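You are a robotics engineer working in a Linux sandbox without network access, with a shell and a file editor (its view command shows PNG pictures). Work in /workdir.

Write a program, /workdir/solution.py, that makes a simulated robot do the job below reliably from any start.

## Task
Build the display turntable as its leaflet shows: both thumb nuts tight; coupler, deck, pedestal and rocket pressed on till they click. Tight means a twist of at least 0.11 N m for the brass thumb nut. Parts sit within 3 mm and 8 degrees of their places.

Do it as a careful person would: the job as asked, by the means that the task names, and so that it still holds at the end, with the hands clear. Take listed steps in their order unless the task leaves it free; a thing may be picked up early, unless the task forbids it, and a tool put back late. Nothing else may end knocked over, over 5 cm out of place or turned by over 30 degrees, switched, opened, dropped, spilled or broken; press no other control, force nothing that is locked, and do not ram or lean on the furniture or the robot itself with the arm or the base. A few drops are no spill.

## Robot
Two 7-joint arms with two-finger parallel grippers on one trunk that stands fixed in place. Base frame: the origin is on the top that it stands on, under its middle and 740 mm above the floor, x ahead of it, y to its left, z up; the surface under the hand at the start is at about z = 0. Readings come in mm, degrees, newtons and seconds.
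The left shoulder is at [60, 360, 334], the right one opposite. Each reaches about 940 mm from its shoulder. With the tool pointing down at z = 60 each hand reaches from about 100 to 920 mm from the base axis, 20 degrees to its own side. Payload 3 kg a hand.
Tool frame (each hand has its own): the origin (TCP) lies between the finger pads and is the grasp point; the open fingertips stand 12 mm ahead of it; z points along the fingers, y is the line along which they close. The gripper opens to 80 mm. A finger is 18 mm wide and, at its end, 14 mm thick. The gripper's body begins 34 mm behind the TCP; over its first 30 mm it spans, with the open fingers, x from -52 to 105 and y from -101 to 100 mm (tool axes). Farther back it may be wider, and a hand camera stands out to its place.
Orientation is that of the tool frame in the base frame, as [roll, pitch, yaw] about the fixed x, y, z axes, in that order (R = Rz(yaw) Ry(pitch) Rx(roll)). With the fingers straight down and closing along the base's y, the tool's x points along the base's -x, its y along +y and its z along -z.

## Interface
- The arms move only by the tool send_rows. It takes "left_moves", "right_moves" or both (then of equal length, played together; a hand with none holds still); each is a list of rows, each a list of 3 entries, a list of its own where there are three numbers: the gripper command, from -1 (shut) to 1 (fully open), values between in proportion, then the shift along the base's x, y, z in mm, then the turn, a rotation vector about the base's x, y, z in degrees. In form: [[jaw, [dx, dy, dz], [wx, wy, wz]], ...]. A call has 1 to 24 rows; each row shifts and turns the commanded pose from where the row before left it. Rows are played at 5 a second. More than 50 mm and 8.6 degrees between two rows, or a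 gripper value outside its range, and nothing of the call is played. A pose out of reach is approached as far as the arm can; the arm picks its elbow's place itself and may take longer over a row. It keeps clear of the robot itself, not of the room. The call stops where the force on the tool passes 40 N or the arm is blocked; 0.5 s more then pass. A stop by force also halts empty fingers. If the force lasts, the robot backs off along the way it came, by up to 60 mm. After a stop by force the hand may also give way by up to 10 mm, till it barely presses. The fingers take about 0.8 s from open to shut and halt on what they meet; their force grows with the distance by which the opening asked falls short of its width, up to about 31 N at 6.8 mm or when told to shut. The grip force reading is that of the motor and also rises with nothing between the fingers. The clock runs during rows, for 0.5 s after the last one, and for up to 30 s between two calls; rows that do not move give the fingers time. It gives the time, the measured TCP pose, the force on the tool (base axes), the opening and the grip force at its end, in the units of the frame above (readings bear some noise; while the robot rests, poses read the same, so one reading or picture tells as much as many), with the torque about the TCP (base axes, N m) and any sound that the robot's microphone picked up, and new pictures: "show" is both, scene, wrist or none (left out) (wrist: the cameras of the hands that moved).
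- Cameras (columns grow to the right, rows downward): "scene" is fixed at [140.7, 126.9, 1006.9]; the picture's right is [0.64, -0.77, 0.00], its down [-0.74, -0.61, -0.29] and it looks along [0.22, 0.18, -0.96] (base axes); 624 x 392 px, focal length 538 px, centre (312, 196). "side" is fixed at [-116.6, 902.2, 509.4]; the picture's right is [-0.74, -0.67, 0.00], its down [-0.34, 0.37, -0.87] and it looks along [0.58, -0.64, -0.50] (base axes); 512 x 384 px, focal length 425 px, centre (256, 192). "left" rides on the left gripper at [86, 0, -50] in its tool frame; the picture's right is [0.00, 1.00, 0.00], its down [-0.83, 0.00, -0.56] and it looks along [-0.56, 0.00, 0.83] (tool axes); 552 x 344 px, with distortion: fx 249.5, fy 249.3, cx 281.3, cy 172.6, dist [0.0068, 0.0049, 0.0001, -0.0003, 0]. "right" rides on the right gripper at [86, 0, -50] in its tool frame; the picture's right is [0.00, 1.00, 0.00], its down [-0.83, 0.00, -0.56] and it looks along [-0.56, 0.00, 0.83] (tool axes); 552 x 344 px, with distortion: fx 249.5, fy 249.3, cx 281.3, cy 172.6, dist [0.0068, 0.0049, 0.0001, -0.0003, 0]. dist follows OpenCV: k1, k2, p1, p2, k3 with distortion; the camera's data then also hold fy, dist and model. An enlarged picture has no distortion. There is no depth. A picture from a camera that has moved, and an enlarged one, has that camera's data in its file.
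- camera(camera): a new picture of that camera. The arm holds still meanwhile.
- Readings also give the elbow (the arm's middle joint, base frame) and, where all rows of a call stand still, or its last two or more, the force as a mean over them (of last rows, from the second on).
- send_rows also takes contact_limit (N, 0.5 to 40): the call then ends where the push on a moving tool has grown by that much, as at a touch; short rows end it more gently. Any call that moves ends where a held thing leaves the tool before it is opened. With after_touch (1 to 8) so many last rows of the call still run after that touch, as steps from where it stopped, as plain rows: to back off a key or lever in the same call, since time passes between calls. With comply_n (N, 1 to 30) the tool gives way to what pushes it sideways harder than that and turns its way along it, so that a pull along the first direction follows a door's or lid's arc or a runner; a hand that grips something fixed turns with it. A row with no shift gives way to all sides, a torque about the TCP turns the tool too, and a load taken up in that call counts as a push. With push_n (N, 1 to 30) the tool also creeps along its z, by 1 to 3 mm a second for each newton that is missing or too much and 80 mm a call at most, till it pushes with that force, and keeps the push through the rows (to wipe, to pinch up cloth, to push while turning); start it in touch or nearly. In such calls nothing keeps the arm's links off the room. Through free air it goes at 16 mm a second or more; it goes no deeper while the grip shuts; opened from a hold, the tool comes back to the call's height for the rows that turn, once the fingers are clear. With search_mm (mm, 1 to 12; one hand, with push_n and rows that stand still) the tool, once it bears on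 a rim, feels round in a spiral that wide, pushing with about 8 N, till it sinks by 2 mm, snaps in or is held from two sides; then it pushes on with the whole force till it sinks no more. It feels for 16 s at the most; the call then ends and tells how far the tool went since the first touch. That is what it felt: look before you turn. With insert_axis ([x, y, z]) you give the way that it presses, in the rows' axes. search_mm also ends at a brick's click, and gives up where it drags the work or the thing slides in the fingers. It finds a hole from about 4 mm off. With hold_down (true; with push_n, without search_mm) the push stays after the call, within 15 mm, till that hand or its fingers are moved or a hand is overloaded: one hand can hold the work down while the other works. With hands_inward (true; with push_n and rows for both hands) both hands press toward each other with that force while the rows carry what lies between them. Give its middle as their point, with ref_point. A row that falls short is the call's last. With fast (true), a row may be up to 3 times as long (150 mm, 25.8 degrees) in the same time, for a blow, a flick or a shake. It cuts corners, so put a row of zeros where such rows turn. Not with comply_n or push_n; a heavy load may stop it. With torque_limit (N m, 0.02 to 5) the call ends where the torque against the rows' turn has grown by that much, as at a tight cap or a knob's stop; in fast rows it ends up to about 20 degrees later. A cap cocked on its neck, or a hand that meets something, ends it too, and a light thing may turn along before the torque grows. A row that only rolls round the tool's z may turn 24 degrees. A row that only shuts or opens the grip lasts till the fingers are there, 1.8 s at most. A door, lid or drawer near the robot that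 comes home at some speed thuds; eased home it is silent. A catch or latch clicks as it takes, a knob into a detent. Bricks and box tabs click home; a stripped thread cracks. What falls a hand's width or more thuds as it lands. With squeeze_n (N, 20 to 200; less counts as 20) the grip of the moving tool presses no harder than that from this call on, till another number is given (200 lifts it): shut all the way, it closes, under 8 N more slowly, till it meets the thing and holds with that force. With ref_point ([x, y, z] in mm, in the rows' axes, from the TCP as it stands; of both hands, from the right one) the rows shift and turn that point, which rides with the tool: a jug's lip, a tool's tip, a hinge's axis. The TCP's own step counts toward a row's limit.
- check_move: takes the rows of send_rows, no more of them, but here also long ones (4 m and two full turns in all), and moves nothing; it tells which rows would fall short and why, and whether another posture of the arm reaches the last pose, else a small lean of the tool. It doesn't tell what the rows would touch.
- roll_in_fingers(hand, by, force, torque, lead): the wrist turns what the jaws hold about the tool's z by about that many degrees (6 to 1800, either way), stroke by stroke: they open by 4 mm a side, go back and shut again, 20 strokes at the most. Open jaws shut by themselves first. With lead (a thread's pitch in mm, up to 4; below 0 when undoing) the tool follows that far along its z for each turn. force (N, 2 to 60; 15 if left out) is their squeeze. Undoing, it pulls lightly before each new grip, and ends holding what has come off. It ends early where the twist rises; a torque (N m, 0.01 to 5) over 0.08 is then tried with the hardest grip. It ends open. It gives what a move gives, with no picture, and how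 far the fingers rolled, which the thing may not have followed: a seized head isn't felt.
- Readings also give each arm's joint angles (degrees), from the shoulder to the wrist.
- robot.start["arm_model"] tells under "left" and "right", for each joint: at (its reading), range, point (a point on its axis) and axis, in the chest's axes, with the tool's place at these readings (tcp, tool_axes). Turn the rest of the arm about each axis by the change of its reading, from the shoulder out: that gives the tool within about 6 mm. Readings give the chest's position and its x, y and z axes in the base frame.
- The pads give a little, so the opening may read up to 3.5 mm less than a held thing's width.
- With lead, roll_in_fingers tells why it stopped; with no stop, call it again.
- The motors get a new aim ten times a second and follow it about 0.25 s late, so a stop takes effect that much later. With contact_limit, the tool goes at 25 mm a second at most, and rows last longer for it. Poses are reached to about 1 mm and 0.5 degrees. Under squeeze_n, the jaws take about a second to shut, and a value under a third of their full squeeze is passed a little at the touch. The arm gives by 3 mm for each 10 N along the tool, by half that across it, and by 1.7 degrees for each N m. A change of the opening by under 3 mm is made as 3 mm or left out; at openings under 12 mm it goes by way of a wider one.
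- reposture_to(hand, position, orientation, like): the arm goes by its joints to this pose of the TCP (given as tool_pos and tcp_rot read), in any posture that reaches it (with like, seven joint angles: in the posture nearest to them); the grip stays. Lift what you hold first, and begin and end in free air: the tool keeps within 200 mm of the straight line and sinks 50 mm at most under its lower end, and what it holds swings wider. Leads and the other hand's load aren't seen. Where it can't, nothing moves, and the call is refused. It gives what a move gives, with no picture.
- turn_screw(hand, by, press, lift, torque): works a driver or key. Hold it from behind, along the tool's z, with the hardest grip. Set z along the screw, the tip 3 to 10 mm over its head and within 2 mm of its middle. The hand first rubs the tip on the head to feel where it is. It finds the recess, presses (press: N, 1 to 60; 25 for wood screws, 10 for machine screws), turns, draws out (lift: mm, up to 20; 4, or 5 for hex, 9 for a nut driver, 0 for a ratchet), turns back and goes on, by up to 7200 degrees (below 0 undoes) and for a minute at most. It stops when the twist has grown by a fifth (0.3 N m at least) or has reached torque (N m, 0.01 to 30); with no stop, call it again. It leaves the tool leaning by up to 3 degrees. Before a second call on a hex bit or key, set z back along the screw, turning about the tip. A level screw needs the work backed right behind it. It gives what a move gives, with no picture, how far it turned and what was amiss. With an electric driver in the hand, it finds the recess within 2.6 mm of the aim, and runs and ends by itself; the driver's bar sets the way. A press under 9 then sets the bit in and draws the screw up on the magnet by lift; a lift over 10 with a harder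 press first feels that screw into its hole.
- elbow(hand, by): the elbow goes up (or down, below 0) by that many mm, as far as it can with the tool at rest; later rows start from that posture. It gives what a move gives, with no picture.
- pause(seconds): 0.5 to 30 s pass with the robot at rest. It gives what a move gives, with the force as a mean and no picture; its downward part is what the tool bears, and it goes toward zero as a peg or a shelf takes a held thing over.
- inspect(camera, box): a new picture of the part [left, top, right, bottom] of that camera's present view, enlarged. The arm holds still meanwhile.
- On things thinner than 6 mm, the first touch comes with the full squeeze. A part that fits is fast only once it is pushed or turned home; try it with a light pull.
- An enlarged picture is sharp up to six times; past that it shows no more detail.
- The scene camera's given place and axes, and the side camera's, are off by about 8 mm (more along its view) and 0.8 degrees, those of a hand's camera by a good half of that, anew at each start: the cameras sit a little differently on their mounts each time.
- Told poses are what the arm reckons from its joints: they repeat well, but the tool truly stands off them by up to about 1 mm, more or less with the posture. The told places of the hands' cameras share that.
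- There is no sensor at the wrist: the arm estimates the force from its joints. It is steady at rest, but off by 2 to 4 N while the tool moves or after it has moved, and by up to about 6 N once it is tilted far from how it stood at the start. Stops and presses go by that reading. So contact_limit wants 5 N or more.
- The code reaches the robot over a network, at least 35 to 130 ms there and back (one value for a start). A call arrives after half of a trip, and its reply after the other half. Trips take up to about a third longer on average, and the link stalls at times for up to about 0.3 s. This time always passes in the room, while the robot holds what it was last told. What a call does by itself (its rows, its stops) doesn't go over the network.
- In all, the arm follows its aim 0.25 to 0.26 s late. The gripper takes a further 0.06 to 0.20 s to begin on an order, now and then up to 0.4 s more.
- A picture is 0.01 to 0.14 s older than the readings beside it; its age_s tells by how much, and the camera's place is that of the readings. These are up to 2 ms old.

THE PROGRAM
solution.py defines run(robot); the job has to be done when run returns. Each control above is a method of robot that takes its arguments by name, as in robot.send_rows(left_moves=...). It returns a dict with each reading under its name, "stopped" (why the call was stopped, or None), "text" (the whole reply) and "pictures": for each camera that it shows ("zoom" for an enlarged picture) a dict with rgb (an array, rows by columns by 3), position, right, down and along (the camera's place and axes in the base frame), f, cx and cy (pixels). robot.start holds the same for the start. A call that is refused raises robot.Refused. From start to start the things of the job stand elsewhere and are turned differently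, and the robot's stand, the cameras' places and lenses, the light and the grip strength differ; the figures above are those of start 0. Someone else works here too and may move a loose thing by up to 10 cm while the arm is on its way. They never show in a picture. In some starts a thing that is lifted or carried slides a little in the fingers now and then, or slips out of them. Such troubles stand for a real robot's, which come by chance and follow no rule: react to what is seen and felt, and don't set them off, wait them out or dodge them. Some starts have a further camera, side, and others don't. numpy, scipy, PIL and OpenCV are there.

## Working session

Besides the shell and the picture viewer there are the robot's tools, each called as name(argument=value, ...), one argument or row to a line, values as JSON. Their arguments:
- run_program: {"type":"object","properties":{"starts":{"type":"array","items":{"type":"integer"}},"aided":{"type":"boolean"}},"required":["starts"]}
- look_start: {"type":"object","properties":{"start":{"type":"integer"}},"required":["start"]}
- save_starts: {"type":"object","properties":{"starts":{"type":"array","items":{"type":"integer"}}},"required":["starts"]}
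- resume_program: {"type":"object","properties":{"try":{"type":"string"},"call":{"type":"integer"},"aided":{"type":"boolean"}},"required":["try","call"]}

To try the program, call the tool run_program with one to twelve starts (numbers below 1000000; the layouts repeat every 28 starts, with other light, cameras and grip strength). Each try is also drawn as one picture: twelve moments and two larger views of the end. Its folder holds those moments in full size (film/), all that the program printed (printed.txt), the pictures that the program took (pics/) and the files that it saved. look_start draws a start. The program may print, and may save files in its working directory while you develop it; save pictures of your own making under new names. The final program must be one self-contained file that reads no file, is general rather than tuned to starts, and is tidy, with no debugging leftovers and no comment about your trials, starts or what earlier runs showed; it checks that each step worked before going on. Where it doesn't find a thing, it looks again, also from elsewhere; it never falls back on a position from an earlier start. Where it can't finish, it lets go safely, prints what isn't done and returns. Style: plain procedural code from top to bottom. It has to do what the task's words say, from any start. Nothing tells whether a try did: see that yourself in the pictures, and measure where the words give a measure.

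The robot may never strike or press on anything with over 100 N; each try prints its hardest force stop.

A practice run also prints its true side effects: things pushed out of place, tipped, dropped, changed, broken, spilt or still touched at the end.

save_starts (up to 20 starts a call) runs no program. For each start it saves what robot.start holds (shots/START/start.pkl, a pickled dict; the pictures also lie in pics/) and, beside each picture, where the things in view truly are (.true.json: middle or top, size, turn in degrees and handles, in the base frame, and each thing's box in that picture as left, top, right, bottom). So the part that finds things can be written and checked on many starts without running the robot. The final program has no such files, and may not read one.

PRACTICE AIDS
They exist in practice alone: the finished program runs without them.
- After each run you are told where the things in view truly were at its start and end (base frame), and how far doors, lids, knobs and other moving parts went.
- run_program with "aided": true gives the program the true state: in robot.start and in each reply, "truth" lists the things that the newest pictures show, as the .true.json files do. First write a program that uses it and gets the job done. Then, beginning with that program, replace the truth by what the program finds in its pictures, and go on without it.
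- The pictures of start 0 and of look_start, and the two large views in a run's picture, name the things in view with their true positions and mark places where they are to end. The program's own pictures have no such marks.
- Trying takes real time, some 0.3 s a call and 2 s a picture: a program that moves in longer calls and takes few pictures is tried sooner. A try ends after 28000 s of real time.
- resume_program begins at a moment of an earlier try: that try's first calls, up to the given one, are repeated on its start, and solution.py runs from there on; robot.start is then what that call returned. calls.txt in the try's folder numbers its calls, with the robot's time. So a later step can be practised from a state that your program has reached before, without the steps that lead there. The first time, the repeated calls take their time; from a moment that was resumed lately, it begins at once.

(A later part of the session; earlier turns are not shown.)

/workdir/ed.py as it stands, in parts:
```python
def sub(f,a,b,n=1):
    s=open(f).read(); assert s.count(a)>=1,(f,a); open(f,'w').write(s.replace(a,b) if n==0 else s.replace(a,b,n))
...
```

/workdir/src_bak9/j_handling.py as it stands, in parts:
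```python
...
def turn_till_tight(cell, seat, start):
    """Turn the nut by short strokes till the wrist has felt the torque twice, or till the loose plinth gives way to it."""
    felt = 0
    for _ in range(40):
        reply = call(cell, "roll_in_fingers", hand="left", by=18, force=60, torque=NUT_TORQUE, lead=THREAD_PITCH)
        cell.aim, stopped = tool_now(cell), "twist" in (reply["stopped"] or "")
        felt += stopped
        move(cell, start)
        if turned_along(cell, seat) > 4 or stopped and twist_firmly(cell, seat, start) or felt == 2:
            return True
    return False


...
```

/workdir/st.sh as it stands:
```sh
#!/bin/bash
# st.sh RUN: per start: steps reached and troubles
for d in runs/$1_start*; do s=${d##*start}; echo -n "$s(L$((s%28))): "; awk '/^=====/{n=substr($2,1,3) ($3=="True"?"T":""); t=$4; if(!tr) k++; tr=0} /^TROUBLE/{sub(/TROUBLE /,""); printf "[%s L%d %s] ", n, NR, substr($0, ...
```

```bash
cd /workdir; ls; wc -l src/*; cat build.sh
```

```text
__pycache__
build.sh
colours.pkl
crops.py
dev.py
dr.py
e.py
e1.py
e10.py
e11.py
e12.py
e13.py
e14.py
e15.py
e16.py
e17.py
e2.py
e3.py
e4.py
e5.py
e6.py
e7.py
e8.py
e9.py
ed.py
ev.py
explib.py
fix009.pkl
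fix031.pkl
ik.py
kin.py
kin2.py
lg.sh
lint.py
mkp2.py
mkx.sh
models.py
mont.py
o1.txt
o2.txt
p1.py
p2.py
p3.py
p4.py
p5.py
p6.py
parts.py
pics
probe1.py
rc.py
rs.py
runs
rv.py
sd.py
shapefit.py
shot.sh
shots
sl.sh
solution.py
src
src_bak1
src_bak2
src_bak3
src_bak4
src_bak5
src_bak6
src_bak7
src_bak8
src_bak9
st.sh
start0
summ.py
t1.py
t10.py
t11.py
t12.py
t13.py
t14.py
t15.py
t16.py
t17.py
t18.py
t19.py
t2.py
t20.py
t21.py
t22.py
t23.py
t24.py
t25.py
t26.py
t27.py
t28.py
t29.py
t3.py
t30.py
t31.py
t32.py
t33.py
t34.py
t35.py
t36.py
t37.py
t4.py
t40.py
t41.py
t42.py
t43.py
t44.py
t45.py
t46.py
t47.py
t48.py
t49.py
t5.py
t50.py
t51.py
t52.py
t53.py
t6.py
t7.py
t8.py
t9.py
tw.py
v
v1.py
vcore.py
xl.py
    81 src/a_geometry.py
   138 src/b_shapes.py
    94 src/c_vision.py
    64 src/d_parts.py
   323 src/e_search.py
   221 src/f_arm.py
   269 src/g_planning.py
   128 src/h_motion.py
   318 src/i_looking.py
   364 src/j_handling.py
    47 src/y_debug.py
    67 src/z_drop.py
  2114 total
#!/bin/bash
# ./build.sh -> solution.py with logging; ./build.sh final -> the tidy one
if [ "$1" = final ]; then cat src/[a-x]_*.py | grep -v '#dbg$' > solution.py; else cat src/[a-y]_*.py > solution.py; fi
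python -m py_compile solution.py && wc -l solution.py
```

```bash
cd /workdir; cat src/j_handling.py
```

```text
# ---------------------------------------------------------------- handling the parts

MOST_FAILURES = 8  # in one step
TROUBLES = (RuntimeError, ValueError, cv2.error)  # the last two come of a picture with nothing to match in it
# Where to try, in turn, when a part comes down on the rim of its seat.
PECKS = [STILL] * 2 + [moved(spin(turn), (radius, 0, 0)) for radius, step in ((0.55, 60), (1.1, 36)) for turn in range(0, 360, step)]


def shove(cell, way, what):
    """Come down beside something and push it along the top."""
    set_jaws(cell, way.opening)
    hover_over(cell, way)
    cell.stale = True
    descend(cell, way.pose, what)
    move(cell, frame(way.shift) @ way.pose, step=3, touch=14)
    move(cell, way.pose, step=10)
    leave(cell)


def make_room(cell, step):
    """Push the plinth a little aside if the hand can't work at this step's seat as it stands."""
    way = not seat_in_reach(cell, step) and plan_shove(cell, lambda after: seat_in_reach(after, step))
    if way:
        log("make room", vec(way.pose), way.shift)  #dbg
        shove(cell, way, "plinth")
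        look_over(cell)


def choose(cell, step):
    """A loose part for this step and the grasp for it. The top is searched again if none is known, and room is made if need be."""
    def doubt(thing):
        return apart(thing.pose, cell.plinth.pose)[0] / 1200 - thing.sureness

    for looks in range(5):
        views, stuck = look_over(cell) if cell.stale else [], []
        loose, careful = sorted((thing for thing in cell.things if thing.name == step.name), key=doubt), looks or step.name in cell.doubted
        for count, thing in enumerate(chain(loose, suspects(views, step.name, cell.things))):
            thing = study(cell, thing) if careful or count >= len(loose) else thing
            if thing:
                dump(cell)  #dbg
                grasp = plan_grasp(cell, thing, step.seat)
                log_thing(f"plan {grasp and (round(grasp.cost), grasp.direct, vec(grasp.pose), grasp.joints.round())}", cell, thing)  #dbg
                if grasp:
                    return thing, grasp
                stuck.append(thing)
        way = careful and stuck and (plan_shove(cell, lambda after: plan_grasp(after, stuck[0], step.seat)) or plan_nudge(cell, stuck[0]))
        if way:
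            log("shove", vec(way.pose), way.shift, way.opening)  #dbg
            shove(cell, way, step.name)
        cell.stale = True
    raise RuntimeError(f"no {step.name} is to be seen where the hand could take it")


def descend(cell, pose, what):
    """Bring the open fingers down round something, feeling the way."""
    move(cell, raised(pose, 40), step=5, touch=12)
    if not move(cell, pose, step=5, touch=9) and apart(tool_now(cell), pose)[0] > 2.5:
        raise RuntimeError(f"something is in the way of the fingers at the {what}")


def still_there(cell, thing, grasp):
    """Look at the thing from above. Gives it with the tool pose for the grasp, or None if it or its neighbours are not as expected."""
    hold, before = inv(grasp.pose) @ thing.pose, changed(thing)
    look_around(cell)
    view = close_view(cell, middle_of(thing), 1.2 * thing.shape.radius + 8)
    read_colours(view)
    rub_out_racks(view, cell.things)
    seen = max(judged([view], thing), judged([view], before), key=lambda each: each.share)
    log_thing(f"close {seen.share:.2f}", cell, seen); shot("close", view, [(seen.shape, seen.pose)])  #dbg
    cell.things, seen.sureness = [other for other in cell.things if other is not thing], max(seen.sureness, 0.6 * seen.share)
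    if seen.share > 0.15:
        put_in_stock(cell, seen)
    if seen.share < (0.3 if thing.name in cell.doubted else 0.5):
        cell.doubted.add(thing.name)
        return None
    pose = seen.pose @ inv(hold)
    distance, angle = apart(pose, grasp.pose)
    room = hand_room(surroundings(cell, seen).points, pose, grasp.grip.opening, RISE)
    return (seen, pose) if distance < 12 and angle < 15 and room > 0.8 else None


def pick_up(cell, step):
    """Take a part for this step; tells whether it is held so that it can go straight onto its seat."""
    for _ in range(5):
        thing, grasp = choose(cell, step)
        set_jaws(cell, grasp.grip.opening)
        hover_over(cell, grasp)
        found = still_there(cell, thing, grasp)
        set_jaws(cell, grasp.grip.opening)
        if found:
            break
        leave(cell)
    else:
        raise RuntimeError(f"the {step.name} is never where it was seen")
    thing, pose = found
    descend(cell, pose, step.name)
    set_jaws(cell, 0)
    if not grasp.grip.width - 3.6 < cell.now["left_opening"] < grasp.grip.widest + 1.5:
        set_jaws(cell, grasp.grip.opening)
        raise RuntimeError(f"the fingers have not closed on the {step.name} as they should")
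    cell.things = [other for other in cell.things if other is not thing]
    cell.held = SimpleNamespace(**vars(thing), grip=grasp.grip, hold=hold_at(pose, grasp.grip, thing))
    leave(cell)
    return grasp.direct


def let_go(cell, opening):
    """Open the fingers and draw the hand up off the part."""
    cell.held = None
    set_jaws(cell, opening)
    lift(cell)


def set_down(cell, step):
    """Put the held part on a bare spot of the top."""
    part = cell.held
    for _ in range(4):
        measure_hold(cell)
        dump(cell)  #dbg
        way = plan_set_down(cell, part, part.hold, part.grip.release, step.seat)
        if not way:
            break
        log("set down", vec(way.pose), way.joints.round(), bool(way.onward))  #dbg
        hover_over(cell, way)
        look_around(cell)
        points = surroundings(cell).points
        nearest = norm(points[:, :2] - moved(way.pose @ part.hold, part.shape.middle)[:2], axis=1).min()
        if nearest > way.radius and hand_room(points, way.pose, way.opening, RISE) > 0.8:
            move(cell, raised(way.pose, 7), step=5, touch=9)
            move(cell, raised(way.pose, -3), step=1, touch=6)
            if tool_now(cell)[2, 3] < way.pose[2, 3] + 8:
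                let_go(cell, way.opening)
                cell.things.append(way.result)
                look_around(cell)
                return leave(cell)
            cell.failed.append(way.pose)
        leave(cell)
    raise RuntimeError(f"there is no place to put the {part.name} down")


def hover_over_seat(cell, step):
    """Bring the held part over its seat, wherever the plinth now stands; gives the seat, turned as suits the arm."""
    part = cell.held
    for _ in range(3):
        way = plan_mount(cell, surroundings(cell), part.name, step.seat, part.hold, part.grip.release)
        if not way:
            break
        log("mount", vec(way.pose), way.joints.round(), round(way.cost))  #dbg
        hover_over(cell, way)
        if slant_of(part.hold) > 50:  # from higher up, the camera would look past the plinth
            move(cell, raised(way.pose, LOW_HOVER), touch=12)
        if not measure_hold(cell) or slant_of(part.hold) > KINDS[part.name].most_slant + 6:
            break
        if not track_plinth(cell):
            leave(cell)
            look_over(cell)
        else:
            pose = cell.plinth.pose @ way.seat @ inv(part.hold)
            distance, angle = apart(pose, way.pose)
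            if distance < 15 and angle < 10 and hand_room(surroundings(cell).points, pose, part.grip.release, RISE) > 0.5:
                return way.seat
            leave(cell)
    raise RuntimeError(f"the {part.name} can't be brought to its seat as it is held")


def press_on(cell, seat):
    """Lower the held part onto its seat and push it down; tells whether it was felt or heard to go home."""
    part, known = cell.held, KINDS[cell.held.name]

    def above(height, aside=STILL):
        return frame(aside + height * UP) @ cell.plinth.pose @ seat @ inv(part.hold)

    def gap():
        return tool_now(cell)[2, 3] - above(0)[2, 3]

    def on_rim():
        return gap() > known.depth - 2

    move(cell, above(min(known.depth + 22, gap())))
    for count, aside in enumerate(PECKS):
        if count % 6 < 2 and count < 13:
            move(cell, above(known.depth + 7), step=5, touch=9)
            measure_hold(cell)
            track_plinth(cell)
            sharpen_on(cell, raised(seat, known.depth), max(24, part.shape.radius))
        else:
            move(cell, raised(cell.aim, 5))
        move(cell, above(known.depth + 2.5, aside), step=5)
        cell.heard = ""
        move(cell, above(-1.5, aside), step=1, touch=7)
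        log("gap", round(gap(), 1), "of", known.depth, "peck", count)  #dbg
        if not on_rim():
            break
    else:
        move(cell, raised(cell.aim, 5))
        move(cell, above(known.depth + 1), step=5)
        push(cell, 8, search_mm=3)
        log("gap after search", round(gap(), 1))  #dbg
    if on_rim():
        raise RuntimeError(f"the {part.name} doesn't go onto its seat")
    for force in (8, 14, 22, 30, 30) if known.clicks else (8, 14):
        if not ("snap" in cell.heard if known.clicks else gap() < 1.2):
            push(cell, force)
            log("gap at", force, round(gap(), 1), cell.heard)  #dbg
    return "snap" in cell.heard if known.clicks else gap() < 2.2


def note_built(cell, built):
    """Keep this list of (name, seat) as what is on the plinth, and make it part of the plinth's model."""
    cell.built, pieces = built, [("plinth", np.eye(4)), *built]
    cell.plinth.shape = joined([(SHAPES[name], seat) for name, seat in pieces])
    cell.plinth.tops = [(half_x, half_y, seat[2, 3] + height) for name, seat in pieces for half_x, half_y, height in KINDS[name].tops]


def install(cell, step):
    """Fetch a part, take it anew if need be, put it on its seat, and see that it sits there."""
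    for _ in range(4):
        if pick_up(cell, step):
            break
        set_down(cell, step)
    else:
        raise RuntimeError(f"there is no grasp that brings the {step.name} to its seat")
    seat = hover_over_seat(cell, step)
    home = press_on(cell, seat)
    let_go(cell, cell.held.grip.release)
    open_wide(cell)
    note_built(cell, cell.built + [(step.name, seat)])
    pose = None
    try:
        pose = seen_on_seat(cell, step.name, seat, np.arange(0, KINDS[step.name].depth + 3, 3))
    finally:
        home = home and (KINDS[step.name].clicks if pose is None else apart(pose, cell.plinth.pose @ seat)[0] < 4.5)
        if not home:
            note_built(cell, cell.built[:-1])
            cell.things += [] if pose is None else [thing_at(step.name, pose, 2)]
            cell.stale = pose is None
    if not home:
        raise RuntimeError(f"the {step.name} is not home on its seat")


def turned_along(cell, seat):
    """How far the plinth has turned with the nut on this seat since it was last seen."""
    before = cell.plinth.pose
    track_plinth(cell, [seat @ spin(-angle) @ inv(seat) for angle in range(0, 17, 4)])
    return -turn_of(cell.plinth.pose @ inv(before))[2]


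def twist_firmly(cell, seat, start):
    """Turn the nut on a little with the hardest grip; tells whether it holds so fast that it takes the plinth along."""
    set_jaws(cell, 0)
    track_plinth(cell)
    turned = 0
    for angle in (8, 16, 24):
        if turned < 2.5:
            move(cell, start @ spin(angle))
            turned += turned_along(cell, seat)
    log("twist", angle, turned)  #dbg
    set_jaws(cell, NUT_OPENING)
    move(cell, start)
    return turned >= 2.5


def turn_till_tight(cell, seat, start):
    """Turn the nut by short strokes till the wrist has felt the torque twice, or till the loose plinth gives way to it."""
    felt = 0
    for _ in range(60):
        reply = call(cell, "roll_in_fingers", hand="left", by=12, force=60, torque=NUT_TORQUE, lead=THREAD_PITCH)
        cell.aim, stopped = tool_now(cell), "twist" in (reply["stopped"] or "")
        felt += stopped
        move(cell, start)
        if turned_along(cell, seat) > 4 or stopped and twist_firmly(cell, seat, start) or felt == 2:
            return True
    return False


def tighten(cell, step):
    """Spin the nut down its stud, then turn it till it is tight."""
    way = plan_strokes(cell, cell.plinth.pose @ step.seat)
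    if not way:
        raise RuntimeError("the fingers have no room to turn the nut")
    log("strokes", way.sweep, vec(way.pose), way.joints.round())  #dbg
    on_plinth = inv(cell.plinth.pose) @ way.pose
    set_jaws(cell, NUT_OPENING)
    hover_over(cell, way)
    open_wide(cell)
    if not track_plinth(cell):
        cell.stale = True
        raise RuntimeError("the plinth is not where it was")
    sharpen_on(cell, step.seat, 24)
    start = cell.plinth.pose @ on_plinth
    set_jaws(cell, NUT_OPENING)
    descend(cell, start, "nut")
    while step.free_turn >= 24:
        count = min(way.sweep, step.free_turn) // 24
        step.free_turn -= 24 * count
        if not play(cell, [row(0), *[row(0, turn=-24 * UP)] * count, row(NUT_OPENING), *[row(NUT_OPENING, turn=24 * UP)] * count]):
            raise RuntimeError("the hand was stopped while it spun the nut")
    track_plinth(cell)
    tight = turn_till_tight(cell, step.seat, start)
    lift(cell)
    open_wide(cell)
    note_built(cell, [(name, step.seat if name == "nut" and apart(seat, step.seat)[0] < 9 else seat) for name, seat in cell.built])
    pose = seen_on_seat(cell, "nut", step.seat, (0, 2, 4))
    if not tight or pose is None or (inv(cell.plinth.pose @ step.seat) @ pose)[2, 3] > 1.5:
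        raise RuntimeError("the nut has not come tight")


def free_hand(cell, step):
    """Get the hand up and empty, wherever the last step has left it."""
    if apart(cell.aim, tool_now(cell))[0] > 2 or apart(cell.aim, tool_now(cell))[1] > 2:
        cell.aim = tool_now(cell)
    if not cell.held:
        set_jaws(cell, cell.opening or cell.now["left_opening"] + 7)
    leave(cell)
    if cell.held:
        set_down(cell, step)


def start_cell(robot):
    """All that the program knows and keeps track of."""
    lens = robot.start["pictures"]["left"]
    camera = frame(lens["position"], Rotation.from_matrix(np.c_[lens["right"], lens["down"], lens["along"]]).as_rotvec(degrees=True))
    plinth = thing_at("plinth", frame((0, 0, -999)))
    cell = SimpleNamespace(
        robot=robot, now=dict(robot.start), heard="", at_rest=True, opening=WIDE_OPEN, held=None,
        goal=np.eye(4), failed=[], doubted=set(), refused=[np.full(7, 999)],
        lens=SimpleNamespace(f=lens["f"], centre=np.array([lens["cx"], lens["cy"]]), size=np.array(lens["rgb"].shape[1::-1])),
        gains=np.ones(3, np.float32), calibrated=False, surveys=0, stale=True,
        plinth=plinth, first_place=None, things=[plinth], built=[], steps=leaflet_steps())
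    cell.aim = cell.entry = cell.hover = tool_now(cell)
    cell.mount = inv(cell.aim) @ camera
    return cell


def run(robot):
    cell = start_cell(robot)
    park_right_hand(cell)
    while cell.steps and len(cell.failed) < MOST_FAILURES:
        step = cell.steps[0]
        log("=====", step.name, step.turns, cell.now["time"])  #dbg
        try:
            free_hand(cell, step)
            if not cell.calibrated:
                prepare_camera(cell)
            if cell.stale:
                look_over(cell)
            if cell.failed:
                make_room(cell, step)
            (tighten if step.turns else install)(cell, step)
            cell.steps, cell.failed = cell.steps[1:], []
        except TROUBLES as trouble:
            print(f"Trouble: {trouble}.")
            log("TROUBLE", trouble); log_trace(trouble)  #dbg
            cell.failed.append(cell.goal)
            cell.doubted.add(step.name)
    try:
        free_hand(cell, step)
        go_to_station(cell, STATIONS[0][2])
    except TROUBLES as trouble:
        print(f"Trouble: {trouble}.")
    left = [("tightening a " if step.turns else "") + step.name for step in cell.steps]
    print("Not done: " + ", ".join(left) + "." if left else "The turntable is built.")
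```

```bash
cd /workdir; cat src/g_planning.py; cat t53.py; cat t33.py
```

```text
# ---------------------------------------------------------------- choosing grasps and places

PAD = 3.5
# How the open fingers stand round a grip: their gap, how far they stay short of it, how far aside and how far askew.
# All but the first are for tight places; as they shut, the fingers shove the part to the middle and turn it square.
STANCES = [SimpleNamespace(gap=gap, short=short, aside=aside, skew=skew) for gap, short, aside, skew in (
    (9, 0, 0, 0), (5, 0, 0, 0), (6, 4, 0, 0), (6, 7, 0, 0), (6, 0, 12, 0), (6, 0, -12, 0), (6, 0, 23, 0), (6, 0, -23, 0),
    (6, 0, 0, 35), (6, 0, 0, -35), (5, 7, 0, 12), (5, 7, 0, -12), (5, 9.5, 0, 22), (5, 9.5, 0, -22))]
RISE = (0, 10, 20, 32, 45, 58, HOVER)
SET_DOWN_PITCHES = np.arange(-45, 62)
SET_DOWN_POSES = np.array([pointing_down((0, 0, 0), 0, pitch) for pitch in SET_DOWN_PITCHES])
SHOVES = (37, 20)  # so far the plinth may be pushed to make room
NEAREST_WALL = 680  # the arm keeps within this till it has seen the leaflet, which leans against the wall


def joints_now(cell):
    return np.array(cell.now["left_joint angles"], float)


def surroundings(cell, without=None):
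    """Everything that stands on the top, as points. For the arm's checks they are thinned out, and tall things get a wide berth."""
    points = np.vstack([-999 * UP] + [moved(thing.pose, thing.shape.skin) for thing in cell.things if thing is not without])
    coarse = np.vstack([points] + [points[points[:, 2] > 120] + shift for shift in box((-25,), (-30, 30), (20,))])
    wall = min((thing.pose[0, 3] + 100 for thing in cell.things if thing.name == "leaflet"), default=NEAREST_WALL)
    return SimpleNamespace(points=points, tree=cKDTree(np.unique((coarse / 14).round(), axis=0) * 14), wall=wall, known={},
                           joints=joints_now(cell), opening=cell.now["left_opening"], refused=np.array(cell.refused))


def failures_at(cell, pose):
    return sum(distance < 12 and angle < 12 for distance, angle in (apart(pose, other) for other in cell.failed))


def approach(cell, around, pose, opening):
    """How to bring the hand down on this pose with the fingers so far open, or None."""
    key = (pose * [20, 20, 20, 2] + 0.001).round().astype(int).tobytes(), opening
    if key not in around.known:
        room, failures = hand_room(around.points, pose, opening, RISE), failures_at(cell, pose)
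        way = around.known[key] = way_down(pose, changed(around, opening=opening)) if room > 1.5 and failures < 2 else None
        if way:
            way.cost += max(0, 12 - room) + 4 * max(0, 4 - room) + 120 * failures
    return around.known[key]


def slant_of(hold):
    """How far the fingers lean from the axis of a part that they hold; `hold` is the part's pose in the tool frame."""
    return 180 - lean_of(hold)


def closing_ways(place, pose, stance):
    """The directions along which the fingers could close on this grip, in lists that differ only in yaw."""
    if place.closing:
        return [[pose[:3, :3] @ place.closing]]
    if abs(pose[2, 2]) > 0.99:
        return [] if stance.skew else [[(pose @ spin(turn))[:3, 1] for turn in range(0, 360, 15 if stance is STANCES[0] else 9)]]
    level, axis = unit(cross(UP, pose[:3, 2])), pose[:3, 2]
    return [[moved(frame(turn=turn * axis), level)] for turn in range(0, 360, 20 if stance is STANCES[0] else 180)]


def grasp_groups(thing, stance):
    """The ways to take the thing, the most natural first: (cost, grip, hold, tool poses that differ only in yaw)."""
    axis, squared, groups = thing.pose[:3, 2], spin(stance.skew) @ thing.pose, []
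    lifts, upward = (0, 2, 4, 5.5, 7) if abs(axis[2]) < 0.99 else (0,), unit(UP - axis[2] * axis)
    for number, place in enumerate(KINDS[thing.name].grips):
        widest = place.width + 0.5 * abs(stance.skew)
        place = changed(place, stance=stance, widest=widest, opening=widest + stance.gap + 2 * abs(stance.aside), release=widest + 7)
        for ways in closing_ways(place, squared, stance) if place.opening <= WIDE_OPEN else ():
            roll = np.degrees(np.arcsin(np.clip(ways[0][2], -1, 1))) * (abs(ways[0][2]) > 0.05)
            for (rank, height), lift, pitch in product(enumerate(place.heights), lifts, range(-45, 61, 5)) if abs(roll) < 32 else ():
                if abs(pitch) >= 30 or not stance.short:
                    cost = abs(pitch) + 2 * abs(roll) + 4 * rank + 2 * lift + (0 if place.mounts else 5) + number
                    groups.append((cost, place, moved(thing.pose, (*place.at, height)) + lift * upward, roll, pitch, ways))
    own, aside = moved(thing.pose, thing.shape.skin), frame((0, stance.aside, 0))
    for cost, place, middle, roll, pitch, ways in sorted(groups, key=lambda group: group[0]):
        in_hand = frame(turn=(roll, 0, 0)) @ frame((stance.short * np.sign(pitch), 0, 0), (0, 180 + pitch, 0)) @ frame((0, 0, -PAD))
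        poses = [frame(middle, (0, 0, np.degrees(np.arctan2(-x, y)))) @ in_hand for x, y, _ in ways]
        hold = hold_at(poses[0] @ aside, place, thing)
        # The pads' grooves would twist a round part that leans only a little from them.
        grooved = not place.closing and 3 < min(slant_of(hold), 180 - slant_of(hold)) < 28
        if not grooved and lowest_of_hand(poses[0]) > 1.8:
            poses = [pose @ aside for pose in poses if hand_room(own, pose, place.widest + 2.5) > 0.6
                     and (len(lifts) == 1 or hand_room(own, pose @ aside, place.opening, (4, 8, 14, 20, 32)) > 0.3)]
            if poses:
                yield cost, place, hold, poses


def hold_at(pose, place, thing):
    """The thing's pose in the tool frame once the fingers have shut on it from this tool pose."""
    squared = frame(pose[:3, 3], place.stance.skew * UP) @ frame(-pose[:3, 3]) @ thing.pose
    return frame((0, place.stance.aside, 0)) @ inv(pose) @ squared


def plan_mount(cell, around, name, seat, hold, opening):
    """How to bring a part that is held so onto its seat, turned in whichever way suits the arm."""
    seats = [seat @ spin(turn) for turn in np.arange(0, 360, 360 / (KINDS[name].symmetry or 24))]
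    ways = [(approach(cell, around, cell.plinth.pose @ seat @ inv(hold), opening), seat) for seat in seats]
    return cheapest(changed(way, seat=seat) for way, seat in ways if way)


def plan_direct(cell, thing, seat, stance=STANCES[0]):
    """The best grasp from which the thing can go straight onto its seat."""
    around, best = surroundings(cell, thing), None
    for cost, place, hold, poses in grasp_groups(thing, stance):
        if best and 2 * cost + 25 > best.cost:
            break
        for pose in poses if place.mounts and slant_of(hold) <= KINDS[thing.name].most_slant else ():
            way = approach(cell, around, pose, place.opening)
            onward = way and plan_mount(cell, around, thing.name, seat, hold_at(pose, place, thing), place.release)
            if onward:
                best = cheapest([best, changed(way, cost=2 * cost + way.cost + onward.cost, grip=place, slant=slant_of(hold), direct=True)])
    return best


def stage_of(lean):
    """0 for a part that stands, 1 for one on its side, 2 for one on its head."""
    return np.digitize(lean, (20, 110))


def set_down_pose(thing, hold, opening):
    """The tool pose over the origin from which the held thing, let go, comes to rest nearest to upright."""
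    falls, shape, poses = FALLS[thing.name], thing.shape, SET_DOWN_POSES @ hold
    ends = falls.ends[falls.starts.query(poses[:, 2, :3], 20)[1]]
    rest = np.degrees(np.arccos(ends[..., 2].min(1).clip(-1, 1)))  # at worst, if it is held a few degrees otherwise
    topple, stage = np.degrees(np.arccos((ends[:, 0] * poses[:, 2, :3]).sum(1).clip(-1, 1))), stage_of(rest)
    cost = 2 * topple + 2 * abs(rest - 90 * stage) + 0.05 * abs(SET_DOWN_PITCHES)
    cost += 180 * stage + 70 * (stage >= max(1, stage_of(lean_of(thing.pose)))) if thing.name != "rocket" else 200 * (stage != 1)
    height = -(poses[:, 2, :3] @ shape.corners.T).min(1) - poses[:, 2, 3]
    cost[height + (SET_DOWN_POSES[:, 2, :3] @ HAND_CORNERS.T).min(1) < 1.5] = np.inf
    best = cost.argmin()
    corners, middle = moved(poses[best], shape.corners), moved(poses[best], shape.middle)
    if topple[best] > 25:
        opening = np.clip(2 * abs(corners[:, 1]).max() + 7, opening, WIDE_OPEN)
    return cheapest([SimpleNamespace(
        pose=frame((-middle[0], -middle[1], height[best])) @ SET_DOWN_POSES[best], cost=cost[best], stage=stage[best], opening=opening,
        radius=norm((corners - middle)[:, :2], axis=1).max() + topple[best] / 4)])


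def free_spots(cell, around, near, radius):
    """Places on the bare top, well within the arm's reach, with room for a thing of this radius."""
    taken = ~cell.ground
    rows, columns = np.int32(np.round((around.points[:, :2] - GROUND[0, 0, :2]) / CELL)).T
    taken[np.clip(rows, 0, taken.shape[0] - 1), np.clip(columns, 0, taken.shape[1] - 1)] = True
    room = cv2.distanceTransform(np.uint8(~taken), cv2.DIST_L2, 5) * CELL - radius
    reach = norm(GROUND[..., :2] - SHOULDER[:2], axis=2)
    cost = 0.06 * norm(GROUND - near, axis=2) - np.minimum(room, 50) + 0.5 * np.maximum(0, 320 - reach)
    cost[(room < 5) | (reach < 220) | (reach > 660) | (GROUND[..., 0] < 130)] = np.inf
    for _ in range(8):
        if cost.min() < np.inf:
            spot = GROUND.reshape(-1, 3)[cost.argmin()]
            cost[norm(GROUND - spot, axis=2) < 45] = np.inf
            yield spot


def plan_set_down(cell, thing, hold, opening, seat):
    """Where and how to put the held thing down so that it can be taken again: for its seat, or at least to stand it up.

    If there is no such place, it goes back to where it was.
    """
    around, stand, options = surroundings(cell, thing), set_down_pose(thing, hold, opening), []
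    after = changed(cell, things=[other for other in cell.things if other is not thing])
    for spot in free_spots(cell, around, middle_of(thing), stand.radius) if stand else ():
        ways = filter(None, (approach(cell, around, frame(spot, (0, 0, yaw)) @ stand.pose, stand.opening) for yaw in range(0, 360, 24)))
        for way in sorted(ways, key=lambda way: way.cost)[:15 if thing.name == "rocket" else 3]:
            result = thing_at(thing.name, toppled(thing.name, way.pose @ hold))
            options.append(changed(way, result=result, radius=stand.radius, opening=stand.opening, onward=plan_direct(after, result, seat)))
            if options[-1].onward or stand.stage and thing.name != "rocket" and plan_shift(after, result, STANCES[0], only_forward=True):
                return options[-1]
    if options:
        return options[0]
    way = approach(cell, around, thing.pose @ inv(hold), opening) if lowest_of_hand(thing.pose @ inv(hold)) > 0 else None
    return way and changed(way, result=thing_at(thing.name, thing.pose), radius=0, opening=opening, onward=None)


def plan_shift(cell, thing, stance, only_forward=False):
    """The best grasp for putting the thing down anew; with `only_forward`, it must then be nearer to upright."""
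    around, best = surroundings(cell, thing), None
    for cost, place, hold, poses in grasp_groups(thing, stance):
        if best and cost + 10 > best.cost:
            break
        stand = set_down_pose(thing, hold, place.release)
        if stand and not (only_forward and stand.stage >= stage_of(lean_of(thing.pose)) or best and cost + stand.cost > best.cost):
            gaps = np.arange(0, place.opening, 20) if stance.aside or stance.skew else ()
            poses = [pose for pose in poses if all(hand_room(around.points, pose, gap) > 0.3 for gap in gaps)]
            for way in filter(None, (approach(cell, around, pose, place.opening) for pose in poses)):
                best = cheapest([best, changed(way, cost=cost + stand.cost + way.cost, grip=place, direct=False)])
    return best


def plan_grasp(cell, thing, seat):
    """The grasp to take next: one for the seat if there is a good one, else one for putting the thing down anew."""
    direct = plan_direct(cell, thing, seat)
    if direct and direct.slant <= KINDS[thing.name].easy_slant and direct.cost < 150:
        return direct
    best = None
    for rank, stance in enumerate(STANCES):
        if not best or best.cost > 130 + 10 * rank:
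            shift = plan_shift(cell, thing, stance)
            best = cheapest([best, shift and changed(shift, cost=shift.cost + 10 * rank)])
    if best and direct:
        down = plan_set_down(cell, thing, hold_at(best.pose, best.grip, thing), best.grip.release, seat)
        onward = down and down.onward
        straighter = onward and direct.slant > max(onward.slant + 8, KINDS[thing.name].easy_slant)
        return best if straighter or onward and best.cost + onward.cost < direct.cost else direct
    return best or direct


def seat_in_reach(cell, step):
    """Whether the hand could work at this step's seat, as the plinth now stands."""
    if step.turns:
        return plan_strokes(cell, cell.plinth.pose @ step.seat)
    around = surroundings(cell)
    return any(plan_mount(cell, around, step.name, step.seat, hold, place.release)
               for _, place, hold, _ in grasp_groups(thing_at(step.name, np.eye(4)), STANCES[0])
               if place.mounts and slant_of(hold) <= KINDS[step.name].most_slant)


def plan_shove(cell, helps):
    """How to push the plinth a little aside, with the fingers at one of its sides, to where `helps` finds a way to go on."""
    plinth, around = cell.plinth, surroundings(cell)
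    others = [other for other in cell.things if other is not plinth]
    points = surroundings(changed(cell, things=[other for other in others if other.name != "deck"])).points
    sides = sorted((plinth.pose @ spin(turn) for turn in range(0, 360, 90)), key=lambda side: (side[:3, 3] - SHOULDER) @ side[:3, 0])
    farthest = max(46, apart(plinth.pose, cell.first_place)[0])
    for length, side in product(SHOVES, sides):
        shift = frame(-length * side[:3, 0])
        aside = changed(plinth, pose=shift @ plinth.pose)
        after = changed(cell, plinth=aside, things=[aside, *others])
        if abs(moved(inv(aside.pose), points)[:, :2]).max(1).min() > 95 and apart(aside.pose, cell.first_place)[0] < farthest:
            poses = [side @ pointing_down((110, 0, 24), yaw, pitch) for yaw, pitch in ((0, 0), (0, 15), (0, 30), (180, 0), (180, -15))]
            way = cheapest(approach(cell, around, pose, 40) for pose in poses if approach(after, surroundings(after), shift @ pose, 40))
            if way and helps(after):
                return changed(way, shift=-(length + 11) * side[:3, 0], opening=40)
    return None


def plan_nudge(cell, thing):
    """How to push the thing away from its neighbours, with the shut fingers."""
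    around, own, middle = surroundings(cell, thing), moved(thing.pose, thing.shape.skin), middle_of(thing)
    tree, room, options = cKDTree(around.points), cv2.distanceTransform(np.uint8(cell.ground), cv2.DIST_L2, 5) * CELL, []
    for yaw, length in product(range(0, 360, 15), (25, 45)):
        ahead = spin(yaw)[:3, 0]
        gaps = [tree.query(own + share * length * ahead)[0].min() for share in (0, 0.25, 0.5, 0.75, 1)]
        end = np.clip(np.int32((middle + length * ahead - GROUND[0, 0])[:2] / CELL), 0, np.array(room.shape) - 1)
        for turn in range(0, 360, 90) if min(gaps) > min(gaps[0] - 1.5, 3) and room[tuple(end)] > thing.shape.radius else ():
            pose = pointing_down((*middle[:2], own[:, 2].min() + 15), yaw + turn)
            while hand_room(own, pose, 0, RISE) < 4:
                pose = frame(-ahead) @ pose
            shift = (length + 4) * ahead
            if all(hand_room(around.points, frame(share * shift) @ pose, 0) > 1.5 for share in (0.25, 0.5, 0.75, 1)):
                way = approach(cell, around, pose, 0)
                options.append(way and changed(way, cost=way.cost + 0.2 * length - 4 * min(gaps[-1], 30), shift=shift, opening=0))
    return cheapest(options)


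def plan_strokes(cell, nut):
    """The widest sweep of the wrist over the nut at this pose, and the way down to where each stroke starts."""
    around = changed(surroundings(cell), opening=NUT_OPENING)
    at = nut[:3, 3] + (KINDS["nut"].grips[0].heights[0] + PAD) * UP
    yaws = np.arange(0, 360, 12)
    rooms = np.array([hand_room(around.points, pointing_down(at, yaw), 27) for yaw in yaws])
    best = None
    for sweep, (k, yaw) in product((120, 96, 72, 48, 24), enumerate(yaws)):
        room, pose = rooms[np.arange(k - sweep // 12, k + 1)].min(), pointing_down(at, yaw)
        cost = 6000 / sweep + 120 * failures_at(cell, pose)
        if room > 1.5 and not (best and cost + 10 > best.cost):
            way = way_down(pose, around, range(24, sweep + 1, 24), least=22)
            best = cheapest([best, way and changed(way, cost=cost + way.cost + 8 * max(0, 5 - room), sweep=sweep)])
    return best
from rc import *
cell=cell_from('runs/048_start358/cell_0789.pkl')
print([show(t) for t in cell.things]); print([(n,s[:3,3].round()) for n,s in cell.built])
th=[t for t in cell.things if t.name=='post'][0]
seat=[q.seat for q in leaflet_steps() if q.name=='post'][3]
for label,things in (('no plinth',[t for t in cell.things if t is not cell.plinth]),):
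    c=changed(cell,things=things); t=time.time()
    for k,st in enumerate(STANCES):
        g=plan_shift(c,th,st)
        if g: print(label,k,round(g.cost),vec(g.pose).round(),g.joints.round(),lean_of(g.pose).round())
    print(time.time()-t)
log=print
def helps(after):
    g=plan_grasp(after,th,seat); print('  try',vec(after.plinth.pose).round(),bool(g)); return g
print(plan_shove(cell,helps)); print(plan_nudge(cell,th))
from t26 import *
def go(cell,q,opening,without=None,carried=np.zeros((0,3))):
    cell.now['left_opening']=opening
    try: n=len(route(q,surroundings(cell,without),carried)); m='' if n<3 else f'~{n}'
    except RuntimeError: m='!NOWAY'
    cell.now['left_joint angles']=q; return m
def load_of(th,hold): c=th.shape.corners; return moved(hold,c[::max(1,len(c)//24)])
def do(cell,th,seat):
    name=th.name; msg=name[:3]
    for k in range(5):
        g=plan_grasp(cell,th,seat)
        if not g:
            w=plan_shove(cell,lambda after: plan_grasp(after,th,seat))
            if not w:
                w=plan_nudge(cell,th)
                if not w: return msg+f':NOGRASP@{th.pose[0,3]:.0f},{th.pose[1,3]:.0f}',seat
                th.pose=frame(w.shift-5*unit(w.shift))@th.pose; msg+=f':NUDGE{w.shift[:2].round()}'+go(cell,w.joints,0); continue
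            cell.plinth.pose=frame(w.shift-11*unit(w.shift))@cell.plinth.pose; msg+=':SHOVE'+go(cell,w.joints,40); continue
        st=g.grip.stance; hold=hold_at(g.pose,g.grip,th); msg+=(f"<{STANCES.index(st)}>" if st is not STANCES[0] else "")+f":{g.cost:.0f}"+(f"p{pitch(g.pose):.0f}" if abs(pitch(g.pose))>1 else '')+('f' if abs(g.joints[4])>90 else '')+go(cell,g.joints,g.grip.opening)
        if g.direct:
            m=plan_mount(cell,surroundings(cell,th),name,seat,hold,g.grip.release)
            return msg+(f'>f{m.cost:.0f}' if abs(m.joints[4])>90 else '')+(f">p{pitch(m.pose):.0f}" if abs(pitch(m.pose))>1 else '')+go(cell,m.joints,g.grip.width,th,load_of(th,hold)),m.seat
        d=plan_set_down(cell,th,hold,g.grip.release,seat)
        if not d: return msg+':NOSPOT',seat
        msg+=f"(S p{pitch(d.pose):.0f} l{lean_of(d.pose@hold):.0f})"+go(cell,d.joints,g.grip.width,th,load_of(th,hold)); th.pose=d.result.pose
    return msg+':LOOP',seat
def cell_of(s):
    cell=mkcell(s); cell.now['left_opening']=80; cell.now['left_joint angles']=np.array([50,-10,0,120,0,80,50.]); cell.first_place=cell.plinth.pose; return cell
def mount(cell,th,seat):
    P=cell.plinth; cell.things=[t for t in cell.things if t is not th]; P.shape=joined([(P.shape,np.eye(4)),(th.shape,seat)])
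if __name__=='__main__':
  for s in map(int,sys.argv[1:]):
    cell=cell_of(s); P=cell.plinth; out=[]; t0=time.time()
    for name,seat in [(q.name,q.seat) for q in leaflet_steps() if not q.turns]:
        c=[t for t in cell.things if t.name==name]
        if not c: out.append(name[:3]+':absent'); continue
        msg,seat=do(cell,c[0],seat)
        if not seat_in_reach(cell,SimpleNamespace(name=name,seat=seat,turns=False)): msg+='!UNREACH'
        if name=='nut':
            seat=raised(seat,NUT_TIGHT-NUT_LOOSE); cell.things=[t for t in cell.things if t is not c[0]]; w=plan_strokes(cell,P.pose@seat); msg+=f"[{w.sweep} c{w.cost:.0f}{'f'*int(abs(w.joints[4])>90)}{go(cell,w.joints,24)}]" if w else '[NOSWEEP]'
        mount(cell,c[0],seat); out.append(msg)
    out.append("end"+go(cell,np.array([12.,-7,9,117,12,101,19]),80))
    print(s,f"{time.time()-t0:.0f}s",*out,flush=True)
```

```bash
cd /workdir; cp -r src src_bak10; python - <<'E'
from ed import *
sub('src/j_handling.py','by=12, force=60','by=18, force=60')
sub('src/j_handling.py','for _ in range(60):\n        reply','for _ in range(40):\n        reply')
sub('src/j_handling.py','range(0, 17, 4)','range(0, 21, 4)')
E
diff src_bak9/j_handling.py src/j_handling.py; cat ed.py; cat rc.py; ls runs/048_start358 | head -40; ./st.sh 048 | tail -30
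```

```text
8c8
< PECKS = [(0, 0, 0)] * 2 + [moved(spin(turn), (radius, 0, 0)) for radius, count in ((0.55, 6), (1.1, 10)) for turn in np.arange(0, 360, 360 / count)]
---
> PECKS = [STILL] * 2 + [moved(spin(turn), (radius, 0, 0)) for radius, step in ((0.55, 60), (1.1, 36)) for turn in range(0, 360, step)]
151a152,153
>         if slant_of(part.hold) > 50:  # from higher up, the camera would look past the plinth
>             move(cell, raised(way.pose, LOW_HOVER), touch=12)
232c234
<         home = home and pose is not None and apart(pose, cell.plinth.pose @ seat)[0] < 4.5
---
>         home = home and (KINDS[step.name].clicks if pose is None else apart(pose, cell.plinth.pose @ seat)[0] < 4.5)
def sub(f,a,b,n=1):
    s=open(f).read(); assert s.count(a)>=1,(f,a); open(f,'w').write(s.replace(a,b) if n==0 else s.replace(a,b,n))
def redef(f,name,new):
    "replace a top-level def"
    import re
    s=open(f).read(); m=re.search(r'^def '+name+r'\(.*?(?=^\S|\Z)',s[s.index('def '+name+'('):].replace('def '+name+'(','def '+name+'(',1),re.S|re.M)
    i=s.index('def '+name+'('); m=re.search(r'\n\n\n(?=\S)',s[i:]); j=i+m.start() if m else len(s.rstrip('\n'))
    open(f,'w').write(s[:i]+new.strip('\n')+s[j:] if new.strip() else s[:i].rstrip('\n')+s[j:])
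"rebuild a cell from a dump"
from rv import *
globals().update(load(*'abcdefghij'))
def cell_from(path):
    d=pickle.load(open(path,'rb')); things=[thing_at(n.rstrip('_'),T,s) for n,T,s in d['things']]
    cell=SimpleNamespace(things=things,plinth=things[0],ground=np.unpackbits(d['ground'])[:GROUND[...,0].size].reshape(GROUND.shape[:2])>0,failed=d['failed'],refused=d['refused'],first_place=d['first'],now={'left_joint angles':d['joints'],'left_opening':d['opening']},held=None)
    if d['built']: note_built(cell,d['built'])
    if d['held']: n,T,h,g=d['held']; cell.held=SimpleNamespace(**vars(thing_at(n,T)),hold=h,grip=g)
    return cell
def dump_before(run,line):
    L=open(f'runs/{run}/log.txt').read().split('\n')[:line]; n=int([l for l in L if l.startswith('  #')][-1].split()[0][1:])
    return [f for f in sorted(glob.glob(f'runs/{run}/cell_*.pkl')) if int(f[-8:-4])<=n+4][-1]
SEATS={q.name:q.seat for q in leaflet_steps() if not q.turns}
calls.txt
cell_0032.pkl
cell_0068.pkl
cell_0114.pkl
cell_0152.pkl
cell_0194.pkl
cell_0570.pkl
cell_0605.pkl
cell_0640.pkl
cell_0676.pkl
cell_0754.pkl
cell_0789.pkl
cell_0905.pkl
cell_0931.pkl
cell_1037.pkl
cell_1063.pkl
cell_1150.pkl
cell_1185.pkl
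cell_1300.pkl
cell_1345.pkl
cell_1432.pkl
cell_1476.pkl
cell_1591.pkl
cell_1617.pkl
cell_1675.pkl
cell_1728.pkl
cell_1763.pkl
cell_1850.pkl
cell_1885.pkl
cell_2001.pkl
cell_2036.pkl
cell_2123.pkl
cell_2158.pkl
cell_2245.pkl
cell_2271.pkl
cell_2297.pkl
cell_2412.pkl
cell_2456.pkl
dbg_0007_fingers.jpg
dbg_0028_plinth.jpg
356(L20): -> step 17 roc t1946.8 r2482
357(L21): -> step 17 roc t1452.7 r1785
358(L22): [pos L944 no post is to be seen where the hand could take it] [pos L1071 no post is to be seen where the hand could take it] [pos L1208 no post is to be seen where the hand could take it] [pos L1349 no post is to be seen where the hand could take it] [pos L1484 no post is to be seen where the hand could take it] [pos L1613 no post is to be seen where the hand could take it] [pos L1751 no post is to be seen where the hand could take it] [pos L1891 no post is to be seen where the hand could take it] -> step 13 pos t5888.2 r8981
Not done: post, coupler, deck, pedestal, rocket.
359(L23): [nutT L899 the nut has not come tight] -> step 17 roc t2246.1 r2899
360(L24): -> step 17 roc t1488.0 r1850
361(L25): -> step 17 roc t1217.2 r1515
362(L26): -> step 17 roc t1232.8 r1508
363(L27): [pos L708 the post has slipped out of the fingers] [pos L794 the fingers have not closed on the post as they should] [cou L1162 the coupler has slipped out of the fingers] -> step 17 roc t2018.3 r2363
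364(L0): -> step 17 roc t1452.8 r1862
365(L1): -> step 17 roc t1561.0 r1957
366(L2): -> step 17 roc t1415.1 r1872
367(L3): [mot L189 the motor has slipped out of the fingers] [nut L287 the fingers have not closed on the nut as they should] -> step 17 roc t1808.5 r2231
```

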